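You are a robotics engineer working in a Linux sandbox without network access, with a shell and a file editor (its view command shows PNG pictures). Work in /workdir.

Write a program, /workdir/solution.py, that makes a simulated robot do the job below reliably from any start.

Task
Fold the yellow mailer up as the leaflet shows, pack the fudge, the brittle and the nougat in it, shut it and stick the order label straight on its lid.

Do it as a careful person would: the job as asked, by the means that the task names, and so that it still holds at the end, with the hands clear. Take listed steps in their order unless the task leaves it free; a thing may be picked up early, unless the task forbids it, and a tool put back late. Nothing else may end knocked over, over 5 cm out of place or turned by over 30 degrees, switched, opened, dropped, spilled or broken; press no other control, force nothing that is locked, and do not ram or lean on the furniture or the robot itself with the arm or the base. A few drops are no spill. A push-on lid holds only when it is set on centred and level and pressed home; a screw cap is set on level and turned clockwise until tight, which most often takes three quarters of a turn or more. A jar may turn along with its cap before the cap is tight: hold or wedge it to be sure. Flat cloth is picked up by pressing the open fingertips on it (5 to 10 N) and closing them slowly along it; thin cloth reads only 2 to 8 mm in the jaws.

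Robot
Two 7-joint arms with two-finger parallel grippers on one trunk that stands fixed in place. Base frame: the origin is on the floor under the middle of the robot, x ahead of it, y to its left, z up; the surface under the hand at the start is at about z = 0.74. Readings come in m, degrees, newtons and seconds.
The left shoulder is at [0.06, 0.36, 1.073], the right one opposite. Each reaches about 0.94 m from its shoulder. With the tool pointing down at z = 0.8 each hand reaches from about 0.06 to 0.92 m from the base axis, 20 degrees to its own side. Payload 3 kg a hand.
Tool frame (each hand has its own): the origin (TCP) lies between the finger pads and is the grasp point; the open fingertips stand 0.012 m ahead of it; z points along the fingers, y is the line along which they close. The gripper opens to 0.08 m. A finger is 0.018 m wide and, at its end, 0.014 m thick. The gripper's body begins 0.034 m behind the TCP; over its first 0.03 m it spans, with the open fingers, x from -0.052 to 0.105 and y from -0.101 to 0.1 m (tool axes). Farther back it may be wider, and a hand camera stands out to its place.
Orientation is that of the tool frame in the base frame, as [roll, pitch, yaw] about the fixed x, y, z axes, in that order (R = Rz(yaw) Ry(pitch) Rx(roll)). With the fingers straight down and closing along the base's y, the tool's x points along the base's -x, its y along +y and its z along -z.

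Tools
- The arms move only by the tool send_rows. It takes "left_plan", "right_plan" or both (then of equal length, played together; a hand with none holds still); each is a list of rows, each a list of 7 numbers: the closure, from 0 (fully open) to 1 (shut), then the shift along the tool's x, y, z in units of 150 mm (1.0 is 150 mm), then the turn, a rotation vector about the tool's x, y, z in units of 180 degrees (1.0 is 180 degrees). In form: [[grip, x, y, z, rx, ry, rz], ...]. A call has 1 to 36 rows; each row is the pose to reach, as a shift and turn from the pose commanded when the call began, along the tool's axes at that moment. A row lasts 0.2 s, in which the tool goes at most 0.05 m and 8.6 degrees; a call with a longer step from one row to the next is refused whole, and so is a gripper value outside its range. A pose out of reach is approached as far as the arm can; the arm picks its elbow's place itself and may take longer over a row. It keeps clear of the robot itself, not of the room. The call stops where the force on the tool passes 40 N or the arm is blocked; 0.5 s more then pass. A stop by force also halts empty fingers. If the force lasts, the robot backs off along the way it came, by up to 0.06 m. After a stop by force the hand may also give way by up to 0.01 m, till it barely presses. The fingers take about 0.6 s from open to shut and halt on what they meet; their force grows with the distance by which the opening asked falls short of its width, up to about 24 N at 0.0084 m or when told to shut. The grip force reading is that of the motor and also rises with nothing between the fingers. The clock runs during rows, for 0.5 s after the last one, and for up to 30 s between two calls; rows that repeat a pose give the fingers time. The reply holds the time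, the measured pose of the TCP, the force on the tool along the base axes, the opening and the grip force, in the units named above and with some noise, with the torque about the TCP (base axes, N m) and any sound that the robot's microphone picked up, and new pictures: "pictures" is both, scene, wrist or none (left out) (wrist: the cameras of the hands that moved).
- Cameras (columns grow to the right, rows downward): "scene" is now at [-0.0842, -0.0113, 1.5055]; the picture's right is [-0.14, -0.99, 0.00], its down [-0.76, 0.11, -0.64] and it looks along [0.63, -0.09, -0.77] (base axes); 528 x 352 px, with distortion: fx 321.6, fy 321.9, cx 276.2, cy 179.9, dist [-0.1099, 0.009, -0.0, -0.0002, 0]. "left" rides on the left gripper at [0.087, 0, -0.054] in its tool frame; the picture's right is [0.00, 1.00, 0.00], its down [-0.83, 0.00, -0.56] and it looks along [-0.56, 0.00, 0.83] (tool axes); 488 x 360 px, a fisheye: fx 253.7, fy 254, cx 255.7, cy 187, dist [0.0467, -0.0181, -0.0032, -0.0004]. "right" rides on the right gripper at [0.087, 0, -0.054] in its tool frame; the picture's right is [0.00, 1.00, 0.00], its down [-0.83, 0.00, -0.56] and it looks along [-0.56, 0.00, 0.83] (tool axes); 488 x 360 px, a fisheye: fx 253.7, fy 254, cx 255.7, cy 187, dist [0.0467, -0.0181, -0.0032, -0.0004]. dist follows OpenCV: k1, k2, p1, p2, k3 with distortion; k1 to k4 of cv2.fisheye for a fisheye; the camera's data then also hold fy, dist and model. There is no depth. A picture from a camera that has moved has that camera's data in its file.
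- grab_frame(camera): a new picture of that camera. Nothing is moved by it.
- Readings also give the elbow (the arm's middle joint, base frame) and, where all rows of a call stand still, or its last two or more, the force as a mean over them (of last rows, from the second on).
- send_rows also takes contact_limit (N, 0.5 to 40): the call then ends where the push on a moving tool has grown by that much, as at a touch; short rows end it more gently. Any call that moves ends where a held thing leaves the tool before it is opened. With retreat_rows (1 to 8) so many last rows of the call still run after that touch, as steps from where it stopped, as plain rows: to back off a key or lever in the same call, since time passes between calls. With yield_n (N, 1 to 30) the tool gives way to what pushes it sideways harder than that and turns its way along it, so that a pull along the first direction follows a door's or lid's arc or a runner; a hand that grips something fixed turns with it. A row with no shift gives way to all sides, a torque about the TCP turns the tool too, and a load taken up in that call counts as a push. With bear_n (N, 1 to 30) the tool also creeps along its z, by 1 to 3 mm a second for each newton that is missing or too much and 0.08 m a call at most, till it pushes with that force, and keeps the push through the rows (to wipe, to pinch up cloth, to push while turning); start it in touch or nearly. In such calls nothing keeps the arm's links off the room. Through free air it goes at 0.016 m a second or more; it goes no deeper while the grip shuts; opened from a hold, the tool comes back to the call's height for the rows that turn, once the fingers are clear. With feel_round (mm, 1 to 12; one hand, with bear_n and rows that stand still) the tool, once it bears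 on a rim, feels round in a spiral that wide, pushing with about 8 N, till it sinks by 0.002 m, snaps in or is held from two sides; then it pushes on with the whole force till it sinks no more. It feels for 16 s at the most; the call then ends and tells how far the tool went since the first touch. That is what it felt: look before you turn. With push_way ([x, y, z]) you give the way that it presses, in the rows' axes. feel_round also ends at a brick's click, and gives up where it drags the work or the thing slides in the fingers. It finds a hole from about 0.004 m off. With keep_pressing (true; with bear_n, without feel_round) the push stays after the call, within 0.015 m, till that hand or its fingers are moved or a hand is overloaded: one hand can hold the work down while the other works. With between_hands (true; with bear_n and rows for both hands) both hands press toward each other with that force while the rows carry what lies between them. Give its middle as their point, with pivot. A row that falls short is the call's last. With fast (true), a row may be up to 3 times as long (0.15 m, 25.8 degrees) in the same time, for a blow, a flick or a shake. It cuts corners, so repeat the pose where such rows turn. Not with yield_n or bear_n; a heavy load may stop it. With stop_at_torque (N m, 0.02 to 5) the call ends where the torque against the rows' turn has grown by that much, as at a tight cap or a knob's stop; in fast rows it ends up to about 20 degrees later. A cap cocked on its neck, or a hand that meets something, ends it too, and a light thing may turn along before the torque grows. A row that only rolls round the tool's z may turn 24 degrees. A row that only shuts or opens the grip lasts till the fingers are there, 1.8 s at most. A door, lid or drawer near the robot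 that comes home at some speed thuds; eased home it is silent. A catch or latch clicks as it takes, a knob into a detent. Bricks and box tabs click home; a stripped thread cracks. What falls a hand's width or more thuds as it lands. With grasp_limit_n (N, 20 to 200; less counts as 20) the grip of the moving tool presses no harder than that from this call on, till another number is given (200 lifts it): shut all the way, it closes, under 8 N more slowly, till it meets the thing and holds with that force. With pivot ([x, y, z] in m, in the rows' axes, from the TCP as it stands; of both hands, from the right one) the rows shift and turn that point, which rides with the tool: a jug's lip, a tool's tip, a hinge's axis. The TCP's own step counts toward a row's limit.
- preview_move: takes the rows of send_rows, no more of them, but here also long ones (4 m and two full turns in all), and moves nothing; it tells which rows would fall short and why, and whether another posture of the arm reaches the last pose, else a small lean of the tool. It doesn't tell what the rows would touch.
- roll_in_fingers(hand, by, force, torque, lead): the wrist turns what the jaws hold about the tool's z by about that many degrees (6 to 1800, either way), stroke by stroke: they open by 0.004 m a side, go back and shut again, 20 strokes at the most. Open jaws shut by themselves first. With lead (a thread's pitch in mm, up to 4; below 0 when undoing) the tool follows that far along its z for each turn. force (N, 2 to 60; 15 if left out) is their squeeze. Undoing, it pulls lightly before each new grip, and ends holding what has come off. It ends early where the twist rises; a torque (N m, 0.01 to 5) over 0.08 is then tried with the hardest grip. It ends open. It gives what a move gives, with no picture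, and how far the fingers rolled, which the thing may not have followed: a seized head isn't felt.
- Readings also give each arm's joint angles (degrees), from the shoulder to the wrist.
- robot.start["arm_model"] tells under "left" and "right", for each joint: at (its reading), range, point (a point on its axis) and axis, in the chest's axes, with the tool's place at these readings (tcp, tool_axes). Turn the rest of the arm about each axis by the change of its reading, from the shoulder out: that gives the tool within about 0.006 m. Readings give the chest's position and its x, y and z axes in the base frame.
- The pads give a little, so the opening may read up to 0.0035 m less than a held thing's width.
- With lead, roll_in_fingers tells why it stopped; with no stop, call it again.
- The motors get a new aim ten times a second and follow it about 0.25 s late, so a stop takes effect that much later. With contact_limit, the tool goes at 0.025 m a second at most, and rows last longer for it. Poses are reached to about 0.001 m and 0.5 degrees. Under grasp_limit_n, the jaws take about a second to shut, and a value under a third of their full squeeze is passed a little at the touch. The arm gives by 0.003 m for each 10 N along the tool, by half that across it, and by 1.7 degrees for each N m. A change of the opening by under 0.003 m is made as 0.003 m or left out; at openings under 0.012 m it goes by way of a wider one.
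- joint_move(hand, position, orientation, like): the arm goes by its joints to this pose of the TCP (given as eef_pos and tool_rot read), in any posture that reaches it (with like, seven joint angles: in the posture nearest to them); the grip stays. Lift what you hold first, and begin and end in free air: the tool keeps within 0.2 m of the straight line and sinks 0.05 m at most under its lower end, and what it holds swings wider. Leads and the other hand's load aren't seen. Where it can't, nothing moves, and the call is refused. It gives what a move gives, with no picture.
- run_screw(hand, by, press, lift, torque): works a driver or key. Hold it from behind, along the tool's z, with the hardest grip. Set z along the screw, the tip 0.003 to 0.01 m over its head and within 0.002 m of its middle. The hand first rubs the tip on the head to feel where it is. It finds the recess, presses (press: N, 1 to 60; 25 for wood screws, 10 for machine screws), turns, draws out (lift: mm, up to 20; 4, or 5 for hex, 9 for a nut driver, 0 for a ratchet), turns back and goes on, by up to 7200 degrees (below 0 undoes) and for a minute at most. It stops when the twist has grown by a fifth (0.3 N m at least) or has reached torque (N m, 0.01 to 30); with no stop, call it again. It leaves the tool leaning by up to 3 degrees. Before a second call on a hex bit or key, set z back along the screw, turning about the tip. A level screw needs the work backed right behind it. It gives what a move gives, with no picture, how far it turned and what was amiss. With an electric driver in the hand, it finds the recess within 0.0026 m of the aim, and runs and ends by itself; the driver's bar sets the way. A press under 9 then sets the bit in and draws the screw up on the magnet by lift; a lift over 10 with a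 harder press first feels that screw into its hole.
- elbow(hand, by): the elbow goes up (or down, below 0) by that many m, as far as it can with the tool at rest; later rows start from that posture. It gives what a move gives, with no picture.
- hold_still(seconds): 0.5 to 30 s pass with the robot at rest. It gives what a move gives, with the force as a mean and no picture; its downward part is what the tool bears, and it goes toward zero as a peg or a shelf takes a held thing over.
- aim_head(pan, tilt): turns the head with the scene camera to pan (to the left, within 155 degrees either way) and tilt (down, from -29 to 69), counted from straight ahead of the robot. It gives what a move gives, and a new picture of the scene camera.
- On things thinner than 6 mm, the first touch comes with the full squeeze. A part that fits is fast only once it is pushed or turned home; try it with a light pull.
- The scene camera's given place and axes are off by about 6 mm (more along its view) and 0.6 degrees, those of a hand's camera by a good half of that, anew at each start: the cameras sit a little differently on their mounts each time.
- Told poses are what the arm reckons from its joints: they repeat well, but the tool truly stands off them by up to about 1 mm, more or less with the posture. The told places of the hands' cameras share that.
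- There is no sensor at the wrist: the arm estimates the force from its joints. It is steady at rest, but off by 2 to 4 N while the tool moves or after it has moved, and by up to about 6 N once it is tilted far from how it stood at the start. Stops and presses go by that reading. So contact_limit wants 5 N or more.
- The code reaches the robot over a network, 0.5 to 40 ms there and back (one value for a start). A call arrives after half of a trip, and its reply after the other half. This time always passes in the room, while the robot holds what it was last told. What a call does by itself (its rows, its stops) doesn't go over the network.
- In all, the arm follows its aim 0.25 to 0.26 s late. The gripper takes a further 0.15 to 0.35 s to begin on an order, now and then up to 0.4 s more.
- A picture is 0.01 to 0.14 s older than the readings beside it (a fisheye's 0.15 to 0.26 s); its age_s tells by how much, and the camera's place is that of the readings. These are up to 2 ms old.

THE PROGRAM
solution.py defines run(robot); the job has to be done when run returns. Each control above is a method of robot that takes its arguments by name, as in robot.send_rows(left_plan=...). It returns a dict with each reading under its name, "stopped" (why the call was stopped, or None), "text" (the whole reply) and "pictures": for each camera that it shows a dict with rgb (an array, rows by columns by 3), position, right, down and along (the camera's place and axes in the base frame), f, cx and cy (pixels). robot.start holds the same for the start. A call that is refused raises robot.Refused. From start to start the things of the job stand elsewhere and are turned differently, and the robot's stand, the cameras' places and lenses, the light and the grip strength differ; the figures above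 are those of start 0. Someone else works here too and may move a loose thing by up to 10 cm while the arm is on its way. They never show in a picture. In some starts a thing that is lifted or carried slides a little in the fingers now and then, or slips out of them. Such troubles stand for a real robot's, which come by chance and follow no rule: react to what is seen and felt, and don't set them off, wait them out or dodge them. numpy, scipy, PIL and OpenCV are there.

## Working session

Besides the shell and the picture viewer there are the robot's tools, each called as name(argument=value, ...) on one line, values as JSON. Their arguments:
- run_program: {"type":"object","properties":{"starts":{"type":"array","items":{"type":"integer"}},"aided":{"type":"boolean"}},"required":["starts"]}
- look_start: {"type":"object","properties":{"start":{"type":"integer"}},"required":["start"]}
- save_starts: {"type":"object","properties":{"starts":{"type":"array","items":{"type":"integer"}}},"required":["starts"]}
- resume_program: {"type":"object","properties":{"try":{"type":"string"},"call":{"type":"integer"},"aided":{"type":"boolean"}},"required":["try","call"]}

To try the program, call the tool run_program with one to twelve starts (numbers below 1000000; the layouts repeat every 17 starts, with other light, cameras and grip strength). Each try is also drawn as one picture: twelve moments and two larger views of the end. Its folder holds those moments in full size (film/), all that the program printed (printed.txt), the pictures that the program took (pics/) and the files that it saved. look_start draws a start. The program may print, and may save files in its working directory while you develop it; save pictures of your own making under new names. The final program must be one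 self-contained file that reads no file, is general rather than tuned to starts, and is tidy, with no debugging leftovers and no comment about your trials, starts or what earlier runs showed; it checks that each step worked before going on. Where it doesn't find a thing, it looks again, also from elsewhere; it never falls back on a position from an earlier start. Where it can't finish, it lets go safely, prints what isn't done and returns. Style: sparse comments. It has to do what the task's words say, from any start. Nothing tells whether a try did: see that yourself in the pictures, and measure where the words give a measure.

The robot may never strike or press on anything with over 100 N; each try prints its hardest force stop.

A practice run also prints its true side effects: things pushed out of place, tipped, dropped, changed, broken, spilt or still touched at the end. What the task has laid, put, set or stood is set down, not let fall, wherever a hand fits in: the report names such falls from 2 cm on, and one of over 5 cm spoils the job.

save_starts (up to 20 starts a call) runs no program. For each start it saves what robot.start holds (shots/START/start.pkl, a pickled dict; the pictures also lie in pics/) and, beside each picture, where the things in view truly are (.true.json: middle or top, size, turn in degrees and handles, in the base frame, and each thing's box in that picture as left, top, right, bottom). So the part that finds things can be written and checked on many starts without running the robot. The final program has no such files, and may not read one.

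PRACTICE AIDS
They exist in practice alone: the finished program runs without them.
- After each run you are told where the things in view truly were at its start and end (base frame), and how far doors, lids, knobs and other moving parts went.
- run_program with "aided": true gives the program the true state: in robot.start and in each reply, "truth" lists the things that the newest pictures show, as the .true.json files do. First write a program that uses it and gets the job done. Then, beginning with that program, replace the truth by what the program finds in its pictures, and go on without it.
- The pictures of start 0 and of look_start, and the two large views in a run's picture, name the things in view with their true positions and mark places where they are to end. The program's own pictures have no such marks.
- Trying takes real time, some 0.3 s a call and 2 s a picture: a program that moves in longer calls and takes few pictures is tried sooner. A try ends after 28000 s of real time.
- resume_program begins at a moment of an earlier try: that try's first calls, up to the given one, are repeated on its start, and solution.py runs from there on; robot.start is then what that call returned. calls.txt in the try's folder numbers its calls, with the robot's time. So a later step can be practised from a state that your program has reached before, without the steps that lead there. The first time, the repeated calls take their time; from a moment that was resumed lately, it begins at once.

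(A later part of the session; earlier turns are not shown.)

```bash
cd /workdir; ./lg 9; ./lg 43
```

```text
/workdir/runs/030_start9
touch 5.8  [629,-4,742 y-172.0 t0]  L[-0.4,-0.9,0.3] R[-0.6,-0.6,-1.4]  
hold 7.7  [629,-4,741 y-172.0 t0]  L[-0.7,-0.9,1.2] R[5.4,1.1,14.5]  
pre 8.6  [629,-4,741 y-172.0 t0]  L[-0.2,-4.9,0.8] R[2.8,1.2,13.8]  
c22! 10.9 fw=10 bw=3.2 low=0.5 row=0.6 [630,-5,745 y-172.0 t3]  L[-3.1,-6.4,-0.3] R[4.0,2.1,16.6]  
c45! 13.2 fw=37 bw=0.9 low=0.9 row=0.9 [630,-6,742 y-172.0 t1]  L[-4.5,-6.6,0.5] R[3.2,4.7,13.8]  
let go! 16.2 fw=15 low=0.9 row=0.9 [630,-6,741 y-172.0 t0]  L[-1.9,-0.1,1.7] R[3.0,4.6,13.4]  
in! 18.1 fw=15 low=0.9 row=0.9 [630,-6,741 y-172.0 t0]  L[-3.9,-0.8,-0.3] R[2.6,3.9,13.3]  
f55! 20.2 fw=50 low=0.9 row=0.9 [631,-6,741 y-172.0 t0]  L[1.1,-6.5,1.2] R[2.1,4.6,13.0]  
f90! 22.1 fw=85 low=0.9 row=0.9 [631,-6,741 y-172.0 t0]  L[-2.8,-4.6,-0.5] R[2.2,4.4,13.6]  
f145! 24.9 fw=136 lfe=-3.2 rfe=-3.2 [631,-6,741 y-172.0 t0]  L[-1.5,-4.7,6.3] R[1.7,4.4,12.8]  
off! 32.4 fw=79 lfe=-1.0 [631,-6,741 y-172.0 t0]  L[-2.3,-0.5,-0.1] R[2.5,5.0,13.8]  
free 33.5 fw=79 lfe=-1.0 rfe=-1.0 [630,-6,742 y-172.0 t0]  L[-2.4,-0.7,0.1] R[-1.7,-0.3,-1.9]  
touch 37.9 fw=79 rfe=-1.0 lfe=-1.0 [630,-4,742 y-172.0 t0]  L[-0.8,0.4,-0.4] R[-0.4,1.1,-0.5]  
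hold 39.8 fw=79 rfe=-1.0 lfe=-1.0 [631,-5,741 y-172.0 t0]  L[4.7,-1.4,15.5] R[-0.5,1.2,-0.5]  
pre 40.5 fw=79 rfe=-1.0 lfe=-1.0 [631,-5,741 y-172.0 t0]  L[4.4,-1.2,15.4] R[0.5,4.6,1.4]  
c18! 43.8 fw=79 tf=2.6 bw=10 l=10 lfe=-1.0 rfe=-1.0 [631,-4,741 y-172.0 t0]  L[2.8,-0.8,15.1] R[-0.1,3.5,-0.6]  
c36! 47.1 fw=79 tf=4.8 bw=22 l=16 lfe=-1.0 rfe=-1.0 [631,-4,741 y-172.0 t0]  L[2.8,-0.6,15.0] R[-0.6,3.7,-1.0]  
let go! 50.8 fw=79 tf=0.8 bw=4.7 lfe=-1.0 rfe=-1.0 l=1.1 [631,-4,741 y-172.0 t0]  L[3.1,-0.9,15.7] R[1.2,-0.2,0.7]  
in! 53.3 tf=0.8 fw=79 bw=4.7 l=1.1 lfe=-1.0 rfe=-1.0 [631,-4,741 y-172.0 t0]  L[2.7,-2.9,15.8] R[0.5,1.1,0.3]  
b30! 56.4 tf=3.4 fw=79 l=14 bw=18 lfe=-1.0 rfe=-1.0 [631,-3,741 y-172.0 t0]  L[0.5,-4.1,15.5] R[0.1,4.8,-1.1]  
b45! 57.9 tf=4.9 fw=79 l=21 bw=28 lfe=-1.0 rfe=-1.0 [631,-3,741 y-172.0 t0]  L[0.4,-4.1,15.2] R[0.9,2.3,0.5]  
b60! 59.4 tf=3.7 fw=79 l=22 bw=44 lfe=-1.0 rfe=-1.0 [631,-3,741 y-172.0 t0]  L[0.4,-3.7,14.7] R[0.1,0.9,-1.5]  
b84! 61.1 tf=3.7 fw=79 bw=68 l=21 lfe=-1.0 rfe=-1.0 [631,-3,741 y-172.0 t0]  L[0.7,-3.8,15.6]  
rest! 66.2 fw=79 tf=1.4 bw=31 l=8 lfe=-1.0 rfe=-1.0 [631,-3,741 y-172.0 t0]  L[0.9,-4.6,16.0] R[-1.3,-1.2,1.2]  
side! 71.8 tf=1.4 rfe=-1.0 l=8 bw=31 [631,-3,742 y-172.0 t0]  L[0.7,-3.5,12.9] R[0.4,-1.1,0.0]  
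b60! 73.7 tf=1.4 rfe=-1.0 l=12 bw=51 [631,-3,742 y-172.0 t0]  L[0.6,-3.5,12.9] R[-0.9,1.0,-0.5]  
b90! 75.4 tf=1.4 rfe=-1.0 l=17 bw=78 [631,-3,742 y-172.0 t0]  L[1.0,-3.2,12.7]  
b125! 77.3 tf=1.4 l=16 rfe=-1.0 fw=78 [631,-3,742 y-172.0 t0]  L[1.3,-3.1,12.8] R[-1.2,1.8,-0.9]  
b155! 79.0 tf=1.4 rbe=-1.8 l=26 fw=78 rfe=-1.0 [631,-3,742 y-172.0 t0]  L[1.1,-2.9,13.2] R[-1.1,1.9,0.6]  
held 83.5 tf=1.4 rbe=-3.9 l=25 fw=78 rfe=-1.0 [631,-3,742 y-172.0 t0]  L[0.6,-3.5,13.0] R[-1.7,0.4,0.7]  
off! 88.1 rfe=-1.0 rbe=-1.1 tf=1.4 l=11 bw=77 [631,-3,741 y-172.0 t0]  L[0.7,-3.8,13.0] R[-1.4,0.1,-1.1]  
end! 94.7 tf=1.4 l=11 rfe=-1.0 rbe=-1.1 bw=77 [631,-3,742 y-172.0 t0]  L[-0.8,-0.4,2.2] R[-0.5,0.5,-1.5]  
/workdir/runs/030_start43
touch 5.7  [629,-3,742 y-172.0 t0]  L[0.1,-0.9,1.0] R[-0.4,1.8,-0.6]  
hold 7.6  [629,-3,741 y-172.0 t0]  L[-1.6,-0.3,0.5] R[5.7,4.1,15.5]  
pre 8.5  [629,-4,741 y-172.0 t0]  L[0.1,-6.0,1.0] R[4.1,3.7,14.6]  
c22! 10.9 fw=10 bw=2.9 low=0.5 row=0.5 [630,-4,745 y-171.0 t3]  L[-0.5,-7.1,-2.4] R[4.0,4.4,16.1]  
c45! 13.2 fw=40 low=0.9 row=0.9 [630,-5,741 y-171.0 t0]  L[-0.9,-8.2,0.2] R[3.2,5.7,16.0]  
let go! 16.3 fw=17 low=0.9 row=0.9 [630,-5,741 y-171.0 t0]  L[0.5,0.5,1.0] R[3.6,5.7,16.7]  
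in! 18.2 fw=17 low=0.9 row=0.9 [630,-5,741 y-171.0 t0]  L[-0.1,-1.2,-0.1] R[2.5,4.8,15.6]  
f55! 20.3 fw=52 low=0.9 row=0.9 [630,-5,742 y-171.0 t0]  L[1.9,-6.4,-1.3] R[3.0,5.4,15.7]  
f90! 22.3 fw=86 low=0.9 row=0.9 [631,-5,741 y-172.0 t0]  L[1.9,-5.0,-1.1] R[2.3,5.2,16.0]  
f145! 25.0 fw=138 lfe=-4.9 rfe=-4.9 [631,-5,741 y-172.0 t0]  L[3.4,-5.3,6.6] R[1.6,5.1,15.6]  
off! 53.5 fw=82 lfe=-0.9 [631,-5,741 y-172.0 t0]  L[1.4,-0.9,0.1] R[1.1,5.3,15.4]  
free 54.6 fw=82 lfe=-0.9 rfe=-0.9 [630,-5,742 y-172.0 t0]  L[1.7,-0.9,-0.2] R[-2.4,0.7,-0.9]  
touch 59.0 fw=82 lfe=-0.9 rfe=-0.9 [630,-4,742 y-172.0 t0]  L[0.3,1.1,0.8] R[-1.9,4.8,2.6]  
hold 61.0 fw=82 lfe=-0.9 rfe=-0.9 [630,-4,741 y-172.0 t0]  L[5.8,-4.9,14.9] R[-3.4,4.6,2.1]  
pre 61.7 fw=82 lfe=-0.9 rfe=-0.9 [630,-4,741 y-172.0 t0]  L[5.8,-4.9,15.2] R[-1.6,7.1,2.8]  
c18! 65.0 fw=82 tf=3.4 bw=9 l=11 lfe=-0.9 rfe=-0.9 [630,-4,741 y-172.0 t0]  L[5.9,-5.3,15.4] R[-2.0,6.5,-1.3]  
c36! 68.4 fw=82 tf=5 bw=17 lfe=-0.9 l=24 rfe=-0.9 [630,-4,741 y-172.0 t0]  L[4.1,-3.8,14.3] R[-0.8,4.6,-0.8]  
let go! 72.2 fw=82 tf=0.7 bw=0.9 lfe=-0.9 rfe=-0.9 l=5 [631,-4,741 y-172.0 t0]  L[3.8,-3.3,14.1] R[-1.5,-0.9,-2.2]  
in! 74.7 tf=0.7 fw=82 bw=0.9 l=5 lfe=-0.9 rfe=-0.9 [631,-4,741 y-172.0 t0]  L[3.8,-3.0,14.1] R[-1.5,4.0,-0.7]  
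b30! 77.8 tf=3.1 fw=82 l=21 bw=13 lfe=-0.9 rfe=-0.9 [631,-3,741 y-172.0 t0]  L[1.8,-3.4,14.2] R[-0.2,4.7,-0.8]  
b45! 79.3 tf=4.1 fw=82 l=26 bw=24 lfe=-0.9 rfe=-0.9 [631,-3,741 y-172.0 t0]  L[1.4,-2.7,13.3] R[-3.5,1.6,-0.6]  
b60! 80.9 tf=4.1 fw=82 l=26 bw=40 lfe=-0.9 rfe=-0.9 [631,-3,741 y-172.0 t0]  L[1.8,-2.4,13.8] R[-2.0,2.6,-1.7]  
b84! 82.6 tf=4.1 fw=82 bw=65 l=26 lfe=-0.9 rfe=-0.9 [631,-3,741 y-172.0 t0]  L[1.9,-2.8,14.3]  
rest! 87.7 fw=82 tf=1.4 bw=30 l=11 lfe=-0.9 rfe=-0.9 [631,-3,741 y-172.0 t0]  L[2.4,-3.6,15.5] R[-0.2,1.3,2.2]  
side! 93.4 tf=1.4 rfe=-0.9 l=11 fw=82 [631,-3,742 y-172.0 t0]  L[2.0,-5.2,12.9] R[-1.7,0.9,1.1]  
b60! 95.4 tf=1.4 rfe=-0.9 l=16 bw=48 [631,-3,742 y-172.0 t0]  L[2.1,-4.9,12.8] R[-0.1,1.5,-0.1]  
b90! 97.1 tf=1.4 rfe=-0.9 l=22 bw=74 [631,-3,742 y-172.0 t0]  L[2.0,-4.3,13.0]  
b125! 100.0 tf=1.4 l=21 rfe=-0.9 fw=82 [631,-3,742 y-172.0 t0]  L[1.8,-5.1,13.1] R[-2.2,1.7,0.5]  
b155! 101.7 tf=1.4 rbe=-1.3 fw=82 l=27 rfe=-0.9 [631,-3,742 y-171.0 t0]  L[1.8,-4.3,12.7] R[-0.9,2.8,2.5]  
held 127.3 tf=1.4 rbe=-3.1 fw=82 l=26 rfe=-0.9 [631,-3,742 y-171.0 t0]  L[1.5,-4.6,12.7] R[-1.2,1.4,2.4]  
off! 131.9 rfe=-0.9 rbe=-1.2 tf=1.4 l=13 bw=81 [631,-3,742 y-171.0 t0]  L[1.5,-5.0,13.0] R[-1.2,0.8,1.2]  
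end! 138.7 tf=1.4 rfe=-0.8 rbe=-1.2 l=13 bw=81 [631,-3,741 y-172.0 t0]  L[0.7,0.5,0.3] R[-1.0,0.9,1.2]  
```

View /workdir/runs/030_start9/film.png

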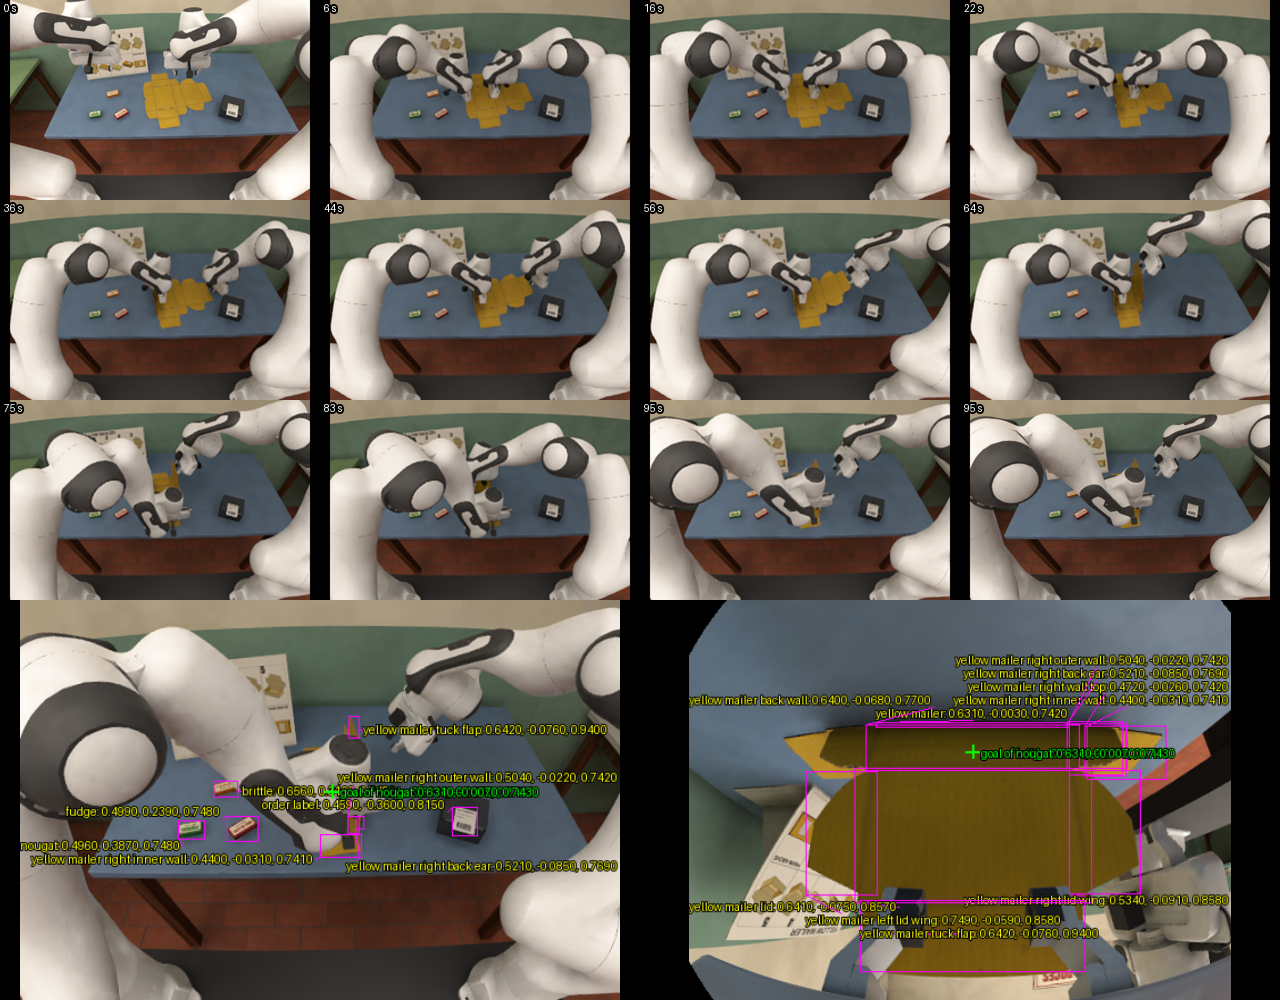

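View /workdir/v/all.png

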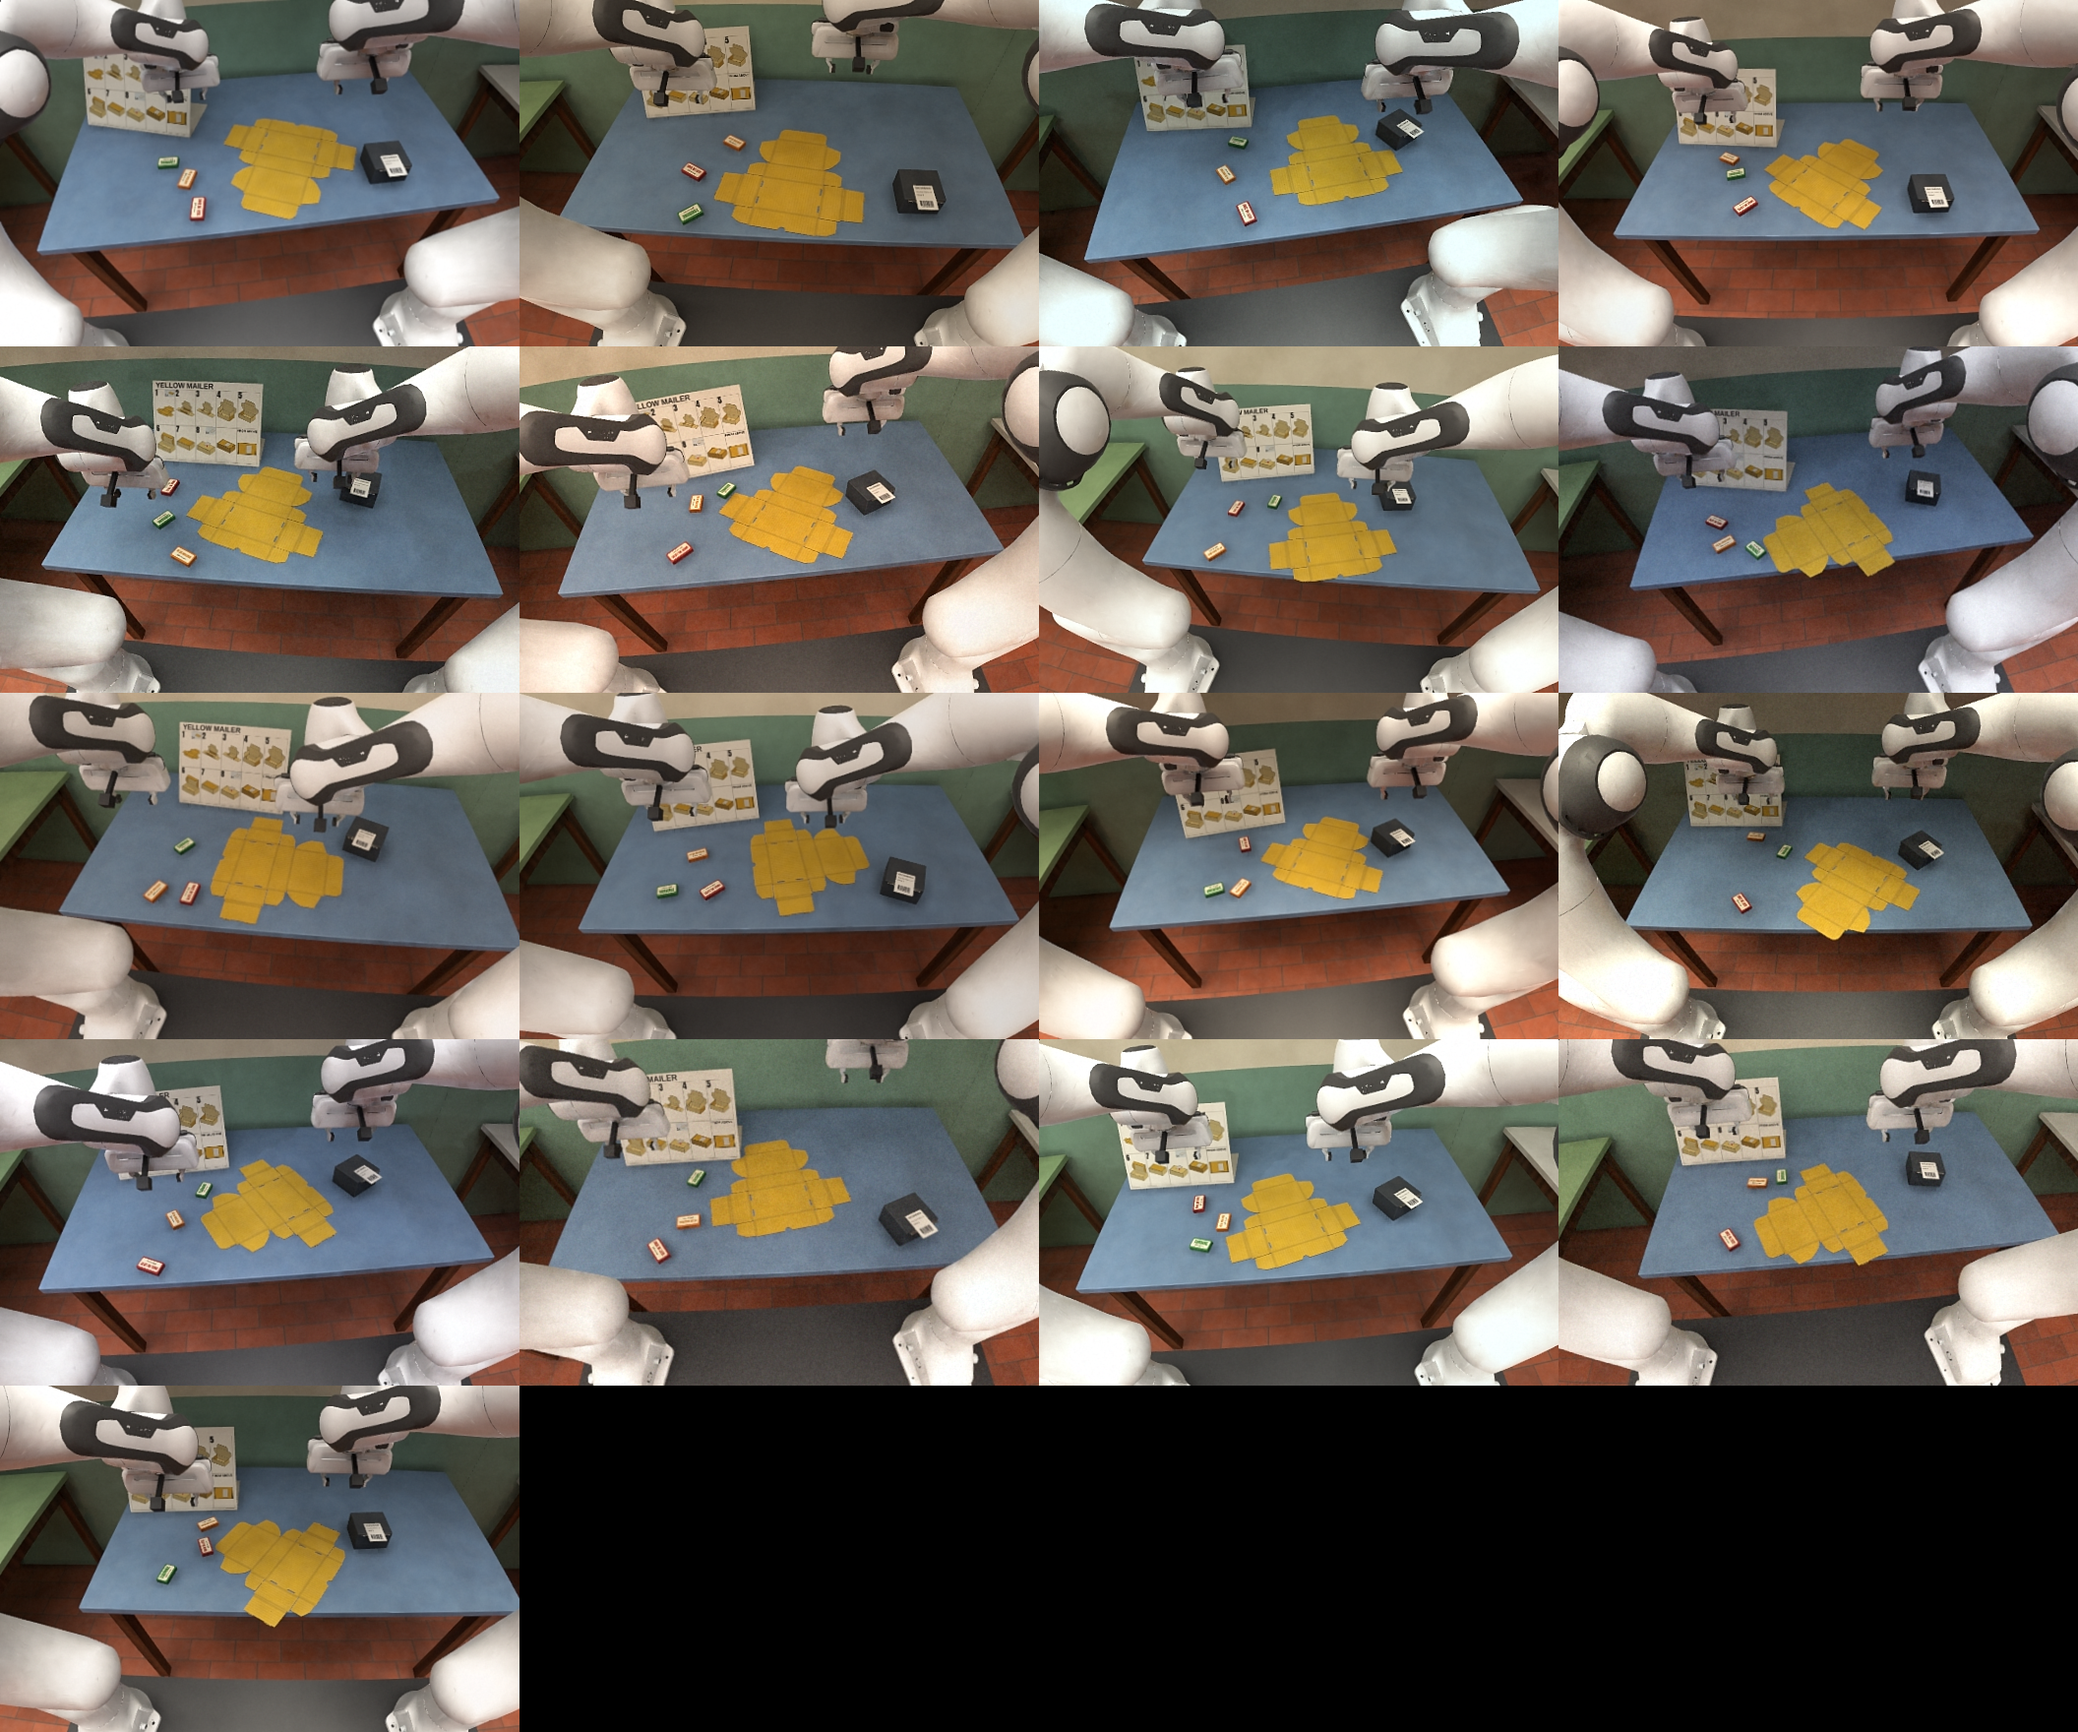

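```bash
cd /workdir; cat src/a_motion.py; cat dev/dbg.py; cat dev/f4.py
```

```text
"""Folds the mailer, packs the three sweets, shuts it and labels it. Lengths in mm, angles in degrees."""
import cv2
import numpy as np
from scipy import ndimage, optimize
from scipy.spatial.transform import Rotation

HANDS = ('left', 'right')
OTHER = {'left': 'right', 'right': 'left'}
TIP = 12.2
FINGER = 14.5
FLIP = np.diag([1., -1., -1.])


class Failed(Exception):
    pass


def sin(a):
    return np.sin(np.radians(a))


def cos(a):
    return np.cos(np.radians(a))


def wrap(a, span=360):
    return (a + span / 2) % span - span / 2


def heading(v):
    return np.degrees(np.arctan2(v[1], v[0]))


def turn(vector):
    return cv2.Rodrigues(np.radians(np.asarray(vector, float)))[0]


def spin(a):
    return turn((0, 0, a))


def tilt(lean):
    return turn((-lean[1], lean[0], 0))


class Pose:
    """A TCP place, the hand camera's bearing, the way the hand leans, and the jaws' opening."""

    def __init__(self, p, az, lean=(0, 0), gap=None):
        self.p, self.az, self.lean, self.gap = np.array(p, float), az, np.array(lean, float), gap

    @property
    def R(self):
        return tilt(self.lean) @ spin(self.az) @ FLIP

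    def but(self, shift=(0, 0, 0), **changes):
        return Pose(**{**vars(self), 'p': self.p + shift, **changes})


class Frame:
    """Level axes u, v, h with their origin on the table."""

    def __init__(self, origin, yaw):
        self.o, self.yaw, self.R = np.array(origin, float), wrap(yaw), spin(yaw)

    def world(self, p):
        return self.o + np.asarray(p, float) @ self.R.T

    def local(self, p):
        return (np.asarray(p, float) - self.o) @ self.R

    def sub(self, u, v, yaw=0):
        return Frame(self.world((u, v, 0)), self.yaw + yaw)

    def pose(self, p, az, lean=(0, 0), gap=None, at=(0, 0)):
        """The pose that puts the point `at` of the fingertips' end plane on p."""
        tcp = np.array(p, float) - tilt(lean) @ (at[0], at[1], -TIP)
        return Pose(self.world(tcp), self.yaw + az, self.R[:2, :2] @ lean, gap)


def unwind(hand, az):
    middle = 113 if hand == 'left' else -113
    return middle + wrap(az - middle)


class Arms:
    def __init__(self, robot):
        self.robot, self.reply = robot, robot.start
        self.aim = {hand: self.measured(hand) for hand in HANDS}

    def gap(self, hand):
        return 1000 * self.reply[hand + '_finger_gap']

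    def force(self, hand):
        return np.array(self.reply[hand + '_contact_force'])

    def measured(self, hand):
        R = Rotation.from_euler('xyz', self.reply[hand + '_tool_rot'], degrees=True).as_matrix()
        up = -R[:, 2]
        lean = up[:2] / max(np.hypot(*up[:2]), 1e-9) * np.degrees(np.arccos(min(1, up[2])))
        az = heading(tilt(lean).T @ R[:, 0])
        return Pose(1000 * np.array(self.reply[hand + '_eef_pos']), az, lean, self.gap(hand))

    def rows(self, hand, poses):
        p, R = self.aim[hand].p, self.aim[hand].R
        return [[float(np.clip(1 - q.gap / 80, 0, 1)), *map(float, (q.p - p) @ R / 150),
                 *map(float, Rotation.from_matrix(R.T @ q.R).as_rotvec() / np.pi)] for q in poses]

    def interpolate(self, ways, step, swing):
        last = {hand: self.aim[hand] for hand in ways}
        paths = {hand: [] for hand in ways}
        for i in range(max(map(len, ways.values()))):
            legs, n = {}, 1
            for hand, way in ways.items():
                a, b = last[hand], way[min(i, len(way) - 1)]
                a = a.but(az=unwind(hand, a.az))
                b = b.but(az=unwind(hand, b.az), gap=a.gap if b.gap is None else b.gap)
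                angle = abs(b.az - a.az) + np.linalg.norm(b.lean - a.lean)
                n = max(n, int(np.ceil(max(np.linalg.norm(b.p - a.p) / step, angle / swing) - 1e-6)))
                legs[hand], last[hand] = (a, b), b
            for hand, (a, b) in legs.items():
                paths[hand] += [Pose(a.p + t * (b.p - a.p), a.az + t * (b.az - a.az), a.lean + t * (b.lean - a.lean),
                                     a.gap + t * (b.gap - a.gap)) for t in np.arange(1, n + 1) / n]
        return paths

    def play(self, ways, step=45, swing=8.3, **options):
        """Moves each hand through its poses, in step with the other. False if the move was cut short."""
        paths = self.interpolate(ways, step, swing)
        total = len(next(iter(paths.values())))
        size = 20 if any(np.ptp([q.az for q in path]) > 150 for path in paths.values()) else 36
        for i in range(0, total, size):
            plans = {hand + '_plan': self.rows(hand, path[i:i + size]) for hand, path in paths.items()}
            self.reply = self.robot.send_rows(**plans, **options)
            for hand, path in paths.items():
                self.aim[hand] = path[i:i + size][-1]
            short = 'as far as the arm can' in self.reply['text']
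            if short or self.reply['stopped']:
                for hand in HANDS if self.reply['stopped'] else paths:
                    self.aim[hand] = self.measured(hand).but(gap=self.aim[hand].gap)
                return False
        return True

    def go(self, hand, *way, **options):
        return self.play({hand: way}, **options)

    def grip(self, hand, gap, **options):
        pose = self.aim[hand].but(gap=gap)
        return self.go(hand, pose, pose, **options)

    def wait(self, seconds):
        self.reply = self.robot.hold_still(seconds=seconds)

LOG=[]
def log(*a):
    LOG.append(' '.join(str(x) for x in a))
    if QUIET: print(LOG[-1])
    else: open('log.txt','w').write('\n'.join(LOG)+'\n')
QUIET=False
KNOWN={}
def short(n): return ''.join(w[0] for w in n[14:].split())
def note(r):
    for t in r.get('truth') or []: KNOWN[t['name']]=t
def angs(r): return {short(t['name']):t['now'] for t in r.get('truth') or [] if 'now' in t}
def true_box(r):
    note(r); t=KNOWN['yellow mailer']; return Frame((t['centre'][0]*1000,t['centre'][1]*1000,740),t['yaw'])
def rep(a,tag,F=None):
    r=a.reply; note(r); t=KNOWN.get('yellow mailer'); s=''
    if F is None and t: F=true_box(r)
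    for h in HANDS:
        m=a.measured(h); p=F.local(m.p) if F else m.p
        if p[2]<200 or not F: s+=f" {h[0].upper()}{np.round(p,1).tolist()} F{np.round(a.force(h)@F.R if F else a.force(h),1).tolist()} g{a.gap(h):.1f}/{r[h+'_grip_force']:.0f}".replace(', ',',')
    extra=[l[:200] for l in r['text'].split('\n') if 'as far as' in l or 'sound' in l or 'click' in l]
    log(tag,r['time_s'],' '.join(f'{k}={v:.{int(abs(v)<5)}f}' for k,v in angs(r).items() if abs(v)>0.4),f"[{t['centre'][0]*1000:.0f},{t['centre'][1]*1000:.0f},{t['centre'][2]*1000:.0f} y{t['yaw']} t{t['tilt']}]" if t else '',s,(r['stopped'] or '')[:60],*extra,a.robot.notes() if QUIET else '')
    if QUIET and tag[-1]=='!': a.robot.shot(tag,**getattr(a.robot,'view',{}))
def arc(a0, a1, by=8):
    return np.linspace(a0, a1, int(np.ceil(abs(a1 - a0) / by)) + 1)

def corner(H, v, h, yaw=20):
    """An upright hand, camera outward and turned by yaw, whose leading fingertip corner is at (0, v, h)."""
    return H.pose((0, v, h), yaw - 90, (0, 0), 0, at=(0, 8.75 * cos(yaw) + 13.3 * abs(sin(yaw))))

def behind(H, L, t, lean=15, bite=12, gap=40, push=1):
    """The hand whose fingertips reach `bite` past the edge of a panel of length L that stands at the angle t."""
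    v, h = -(L - push) * cos(t) - 1.4 * sin(t), L * sin(t) + 1.4 - 1.4 * cos(t)
    pitch = min(np.interp(t, (85, 130), (lean, 24)), 15 + 0.45 * max(h - bite, 0))
    along = max(t, 90 - pitch)
    bite = min(bite, (h - 1.5 - 17.5 * sin(pitch)) / sin(along))
    return H.pose((0, v + bite * cos(along), h - bite * sin(along)), -90, (0, -pitch), gap, at=(0, 8.75))

def crack(a, hand, H, L, hold, top, by, pre):
    other = OTHER[hand]
    holder = hold(H.sub(0, 2))
    a.play({hand: [corner(H, -L - 7, 80), corner(H, -L - 7, 7)], other: [holder.but((0, 0, 80)), holder.but((0, 0, 7))]})
    a.go(hand, corner(H, -L - 7, -0.4), corner(H, -L + 2, -0.4), step=2.5); rep(a, 'touch')
    a.go(other, holder.but((0, 0, -7)), step=2.2); rep(a, 'hold')
    H = H.sub(0, 2)
    on = lambda t, r: corner(H, -r * cos(t), r * sin(t) - 0.4)
    a.go(hand, on(0, L - pre[0]), step=2); rep(a, 'pre')
    for t0, t1 in ((0, top / 2), (top / 2, top)):
        a.go(hand, *[on(t, L - np.interp(t, (0, 20), pre)) for t in arc(t0, t1, by)[1:]]); rep(a, 'c%d!' % t1)
    a.wait(1); a.go(hand, on(top * 0.9, L - 2), on(top * 0.8, L + 2), *[on(t, L + 14) for t in arc(top * 0.7, top * 0.4)], step=15); rep(a, 'let go!')
    return H

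def front(a, B, hand):
    L = 58.4
    H = crack(a, hand, B.sub(-25, -58.9), L, lambda H: H.pose((0, 96, 2.8), 90, (0, 18), 70, at=(0, 8.75)), 45, 2.5, (3, 3))
    a.go(hand, behind(H, L, 16, push=-12), behind(H, L, 16), step=8); rep(a, 'in!')
    for t0, t1 in ((16, 55), (55, 90), (90, 145)):
        a.go(hand, *[behind(H, L, t) for t in arc(t0, t1, 5)[1:]]); rep(a, 'f%d!' % t1)
    a.wait(HOLD)
    a.go(hand, *[behind(H, L + 3, t) for t in arc(135, 65)], behind(H, L + 50, 65)); rep(a, 'off!')
    a.go(OTHER[hand], a.aim[OTHER[hand]].but((0, 0, 110))); rep(a, 'free')

def back(a, B, hand):
    other = OTHER[hand]; L = 226.6
    H = crack(a, hand, B.sub(0, 58.9, 180), L, lambda H: H.pose((0, 76, 2.8), 90, (0, -4), 70, at=(0, -8.75)), 36, 1.3, (2, 3))
    at = lambda t, **k: behind(H, L, t, **{'bite': 22, 'push': VAR[1], 'lean': VAR[0], **k})
    a.go(hand, at(4, push=-10), step=15); a.go(hand, at(4), step=6); rep(a, 'in!')
    for t0, t1, by in ((4, 30, 2), (30, 45, 3), (45, 60, 3), (60, 84, 4)):
        a.go(hand, *map(at, arc(t0, t1, by)[1:])); rep(a, 'b%d!' % t1)
    a.wait(2)
    a.go(hand, *[at(t, push=-2) for t in arc(76, 26, 6)]); rep(a, 'rest!')
    side = 1 if H.R[0, 0] * SIDE > 0 else -1
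    holder = H.pose((side * 190, 59, 2.8), 90 - 90 * side, (side * 15, 0), 70, at=(side * 8.75, 0))
    a.go(other, a.aim[other].but((0, 0, 90)), holder.but((0, 0, 90)), holder.but((0, 0, 7)))
    a.go(other, holder.but((0, 0, -5)), step=2.2); rep(a, 'side!')
    for t0, t1 in ((26, 60), (60, 90), (90, 125), (125, 155)):
        a.go(hand, *map(at, arc(t0, t1, 5)[1:])); rep(a, 'b%d!' % t1)
    a.wait(HOLD); rep(a, 'held')
    a.go(hand, *[at(t, push=-3) for t in arc(145, 60)]); a.wait(1); rep(a, 'off!')
    a.go(other, holder.but((0, 0, 100))); a.wait(5); rep(a, 'end!')

def run(robot):
    global HOLD, SIDE, VAR
    HOLD = 4 if QUIET or robot.start['pictures']['scene']['f'] > 295 else 25; SIDE = -1; VAR = (35, 2) if HOLD == 4 else (25, 1)
    a = Arms(robot); B = true_box(a.reply); hand = 'right' if abs(B.yaw) < 90 else 'left'
    front(a, B, hand)
    back(a, true_box(a.reply), OTHER[hand])
```

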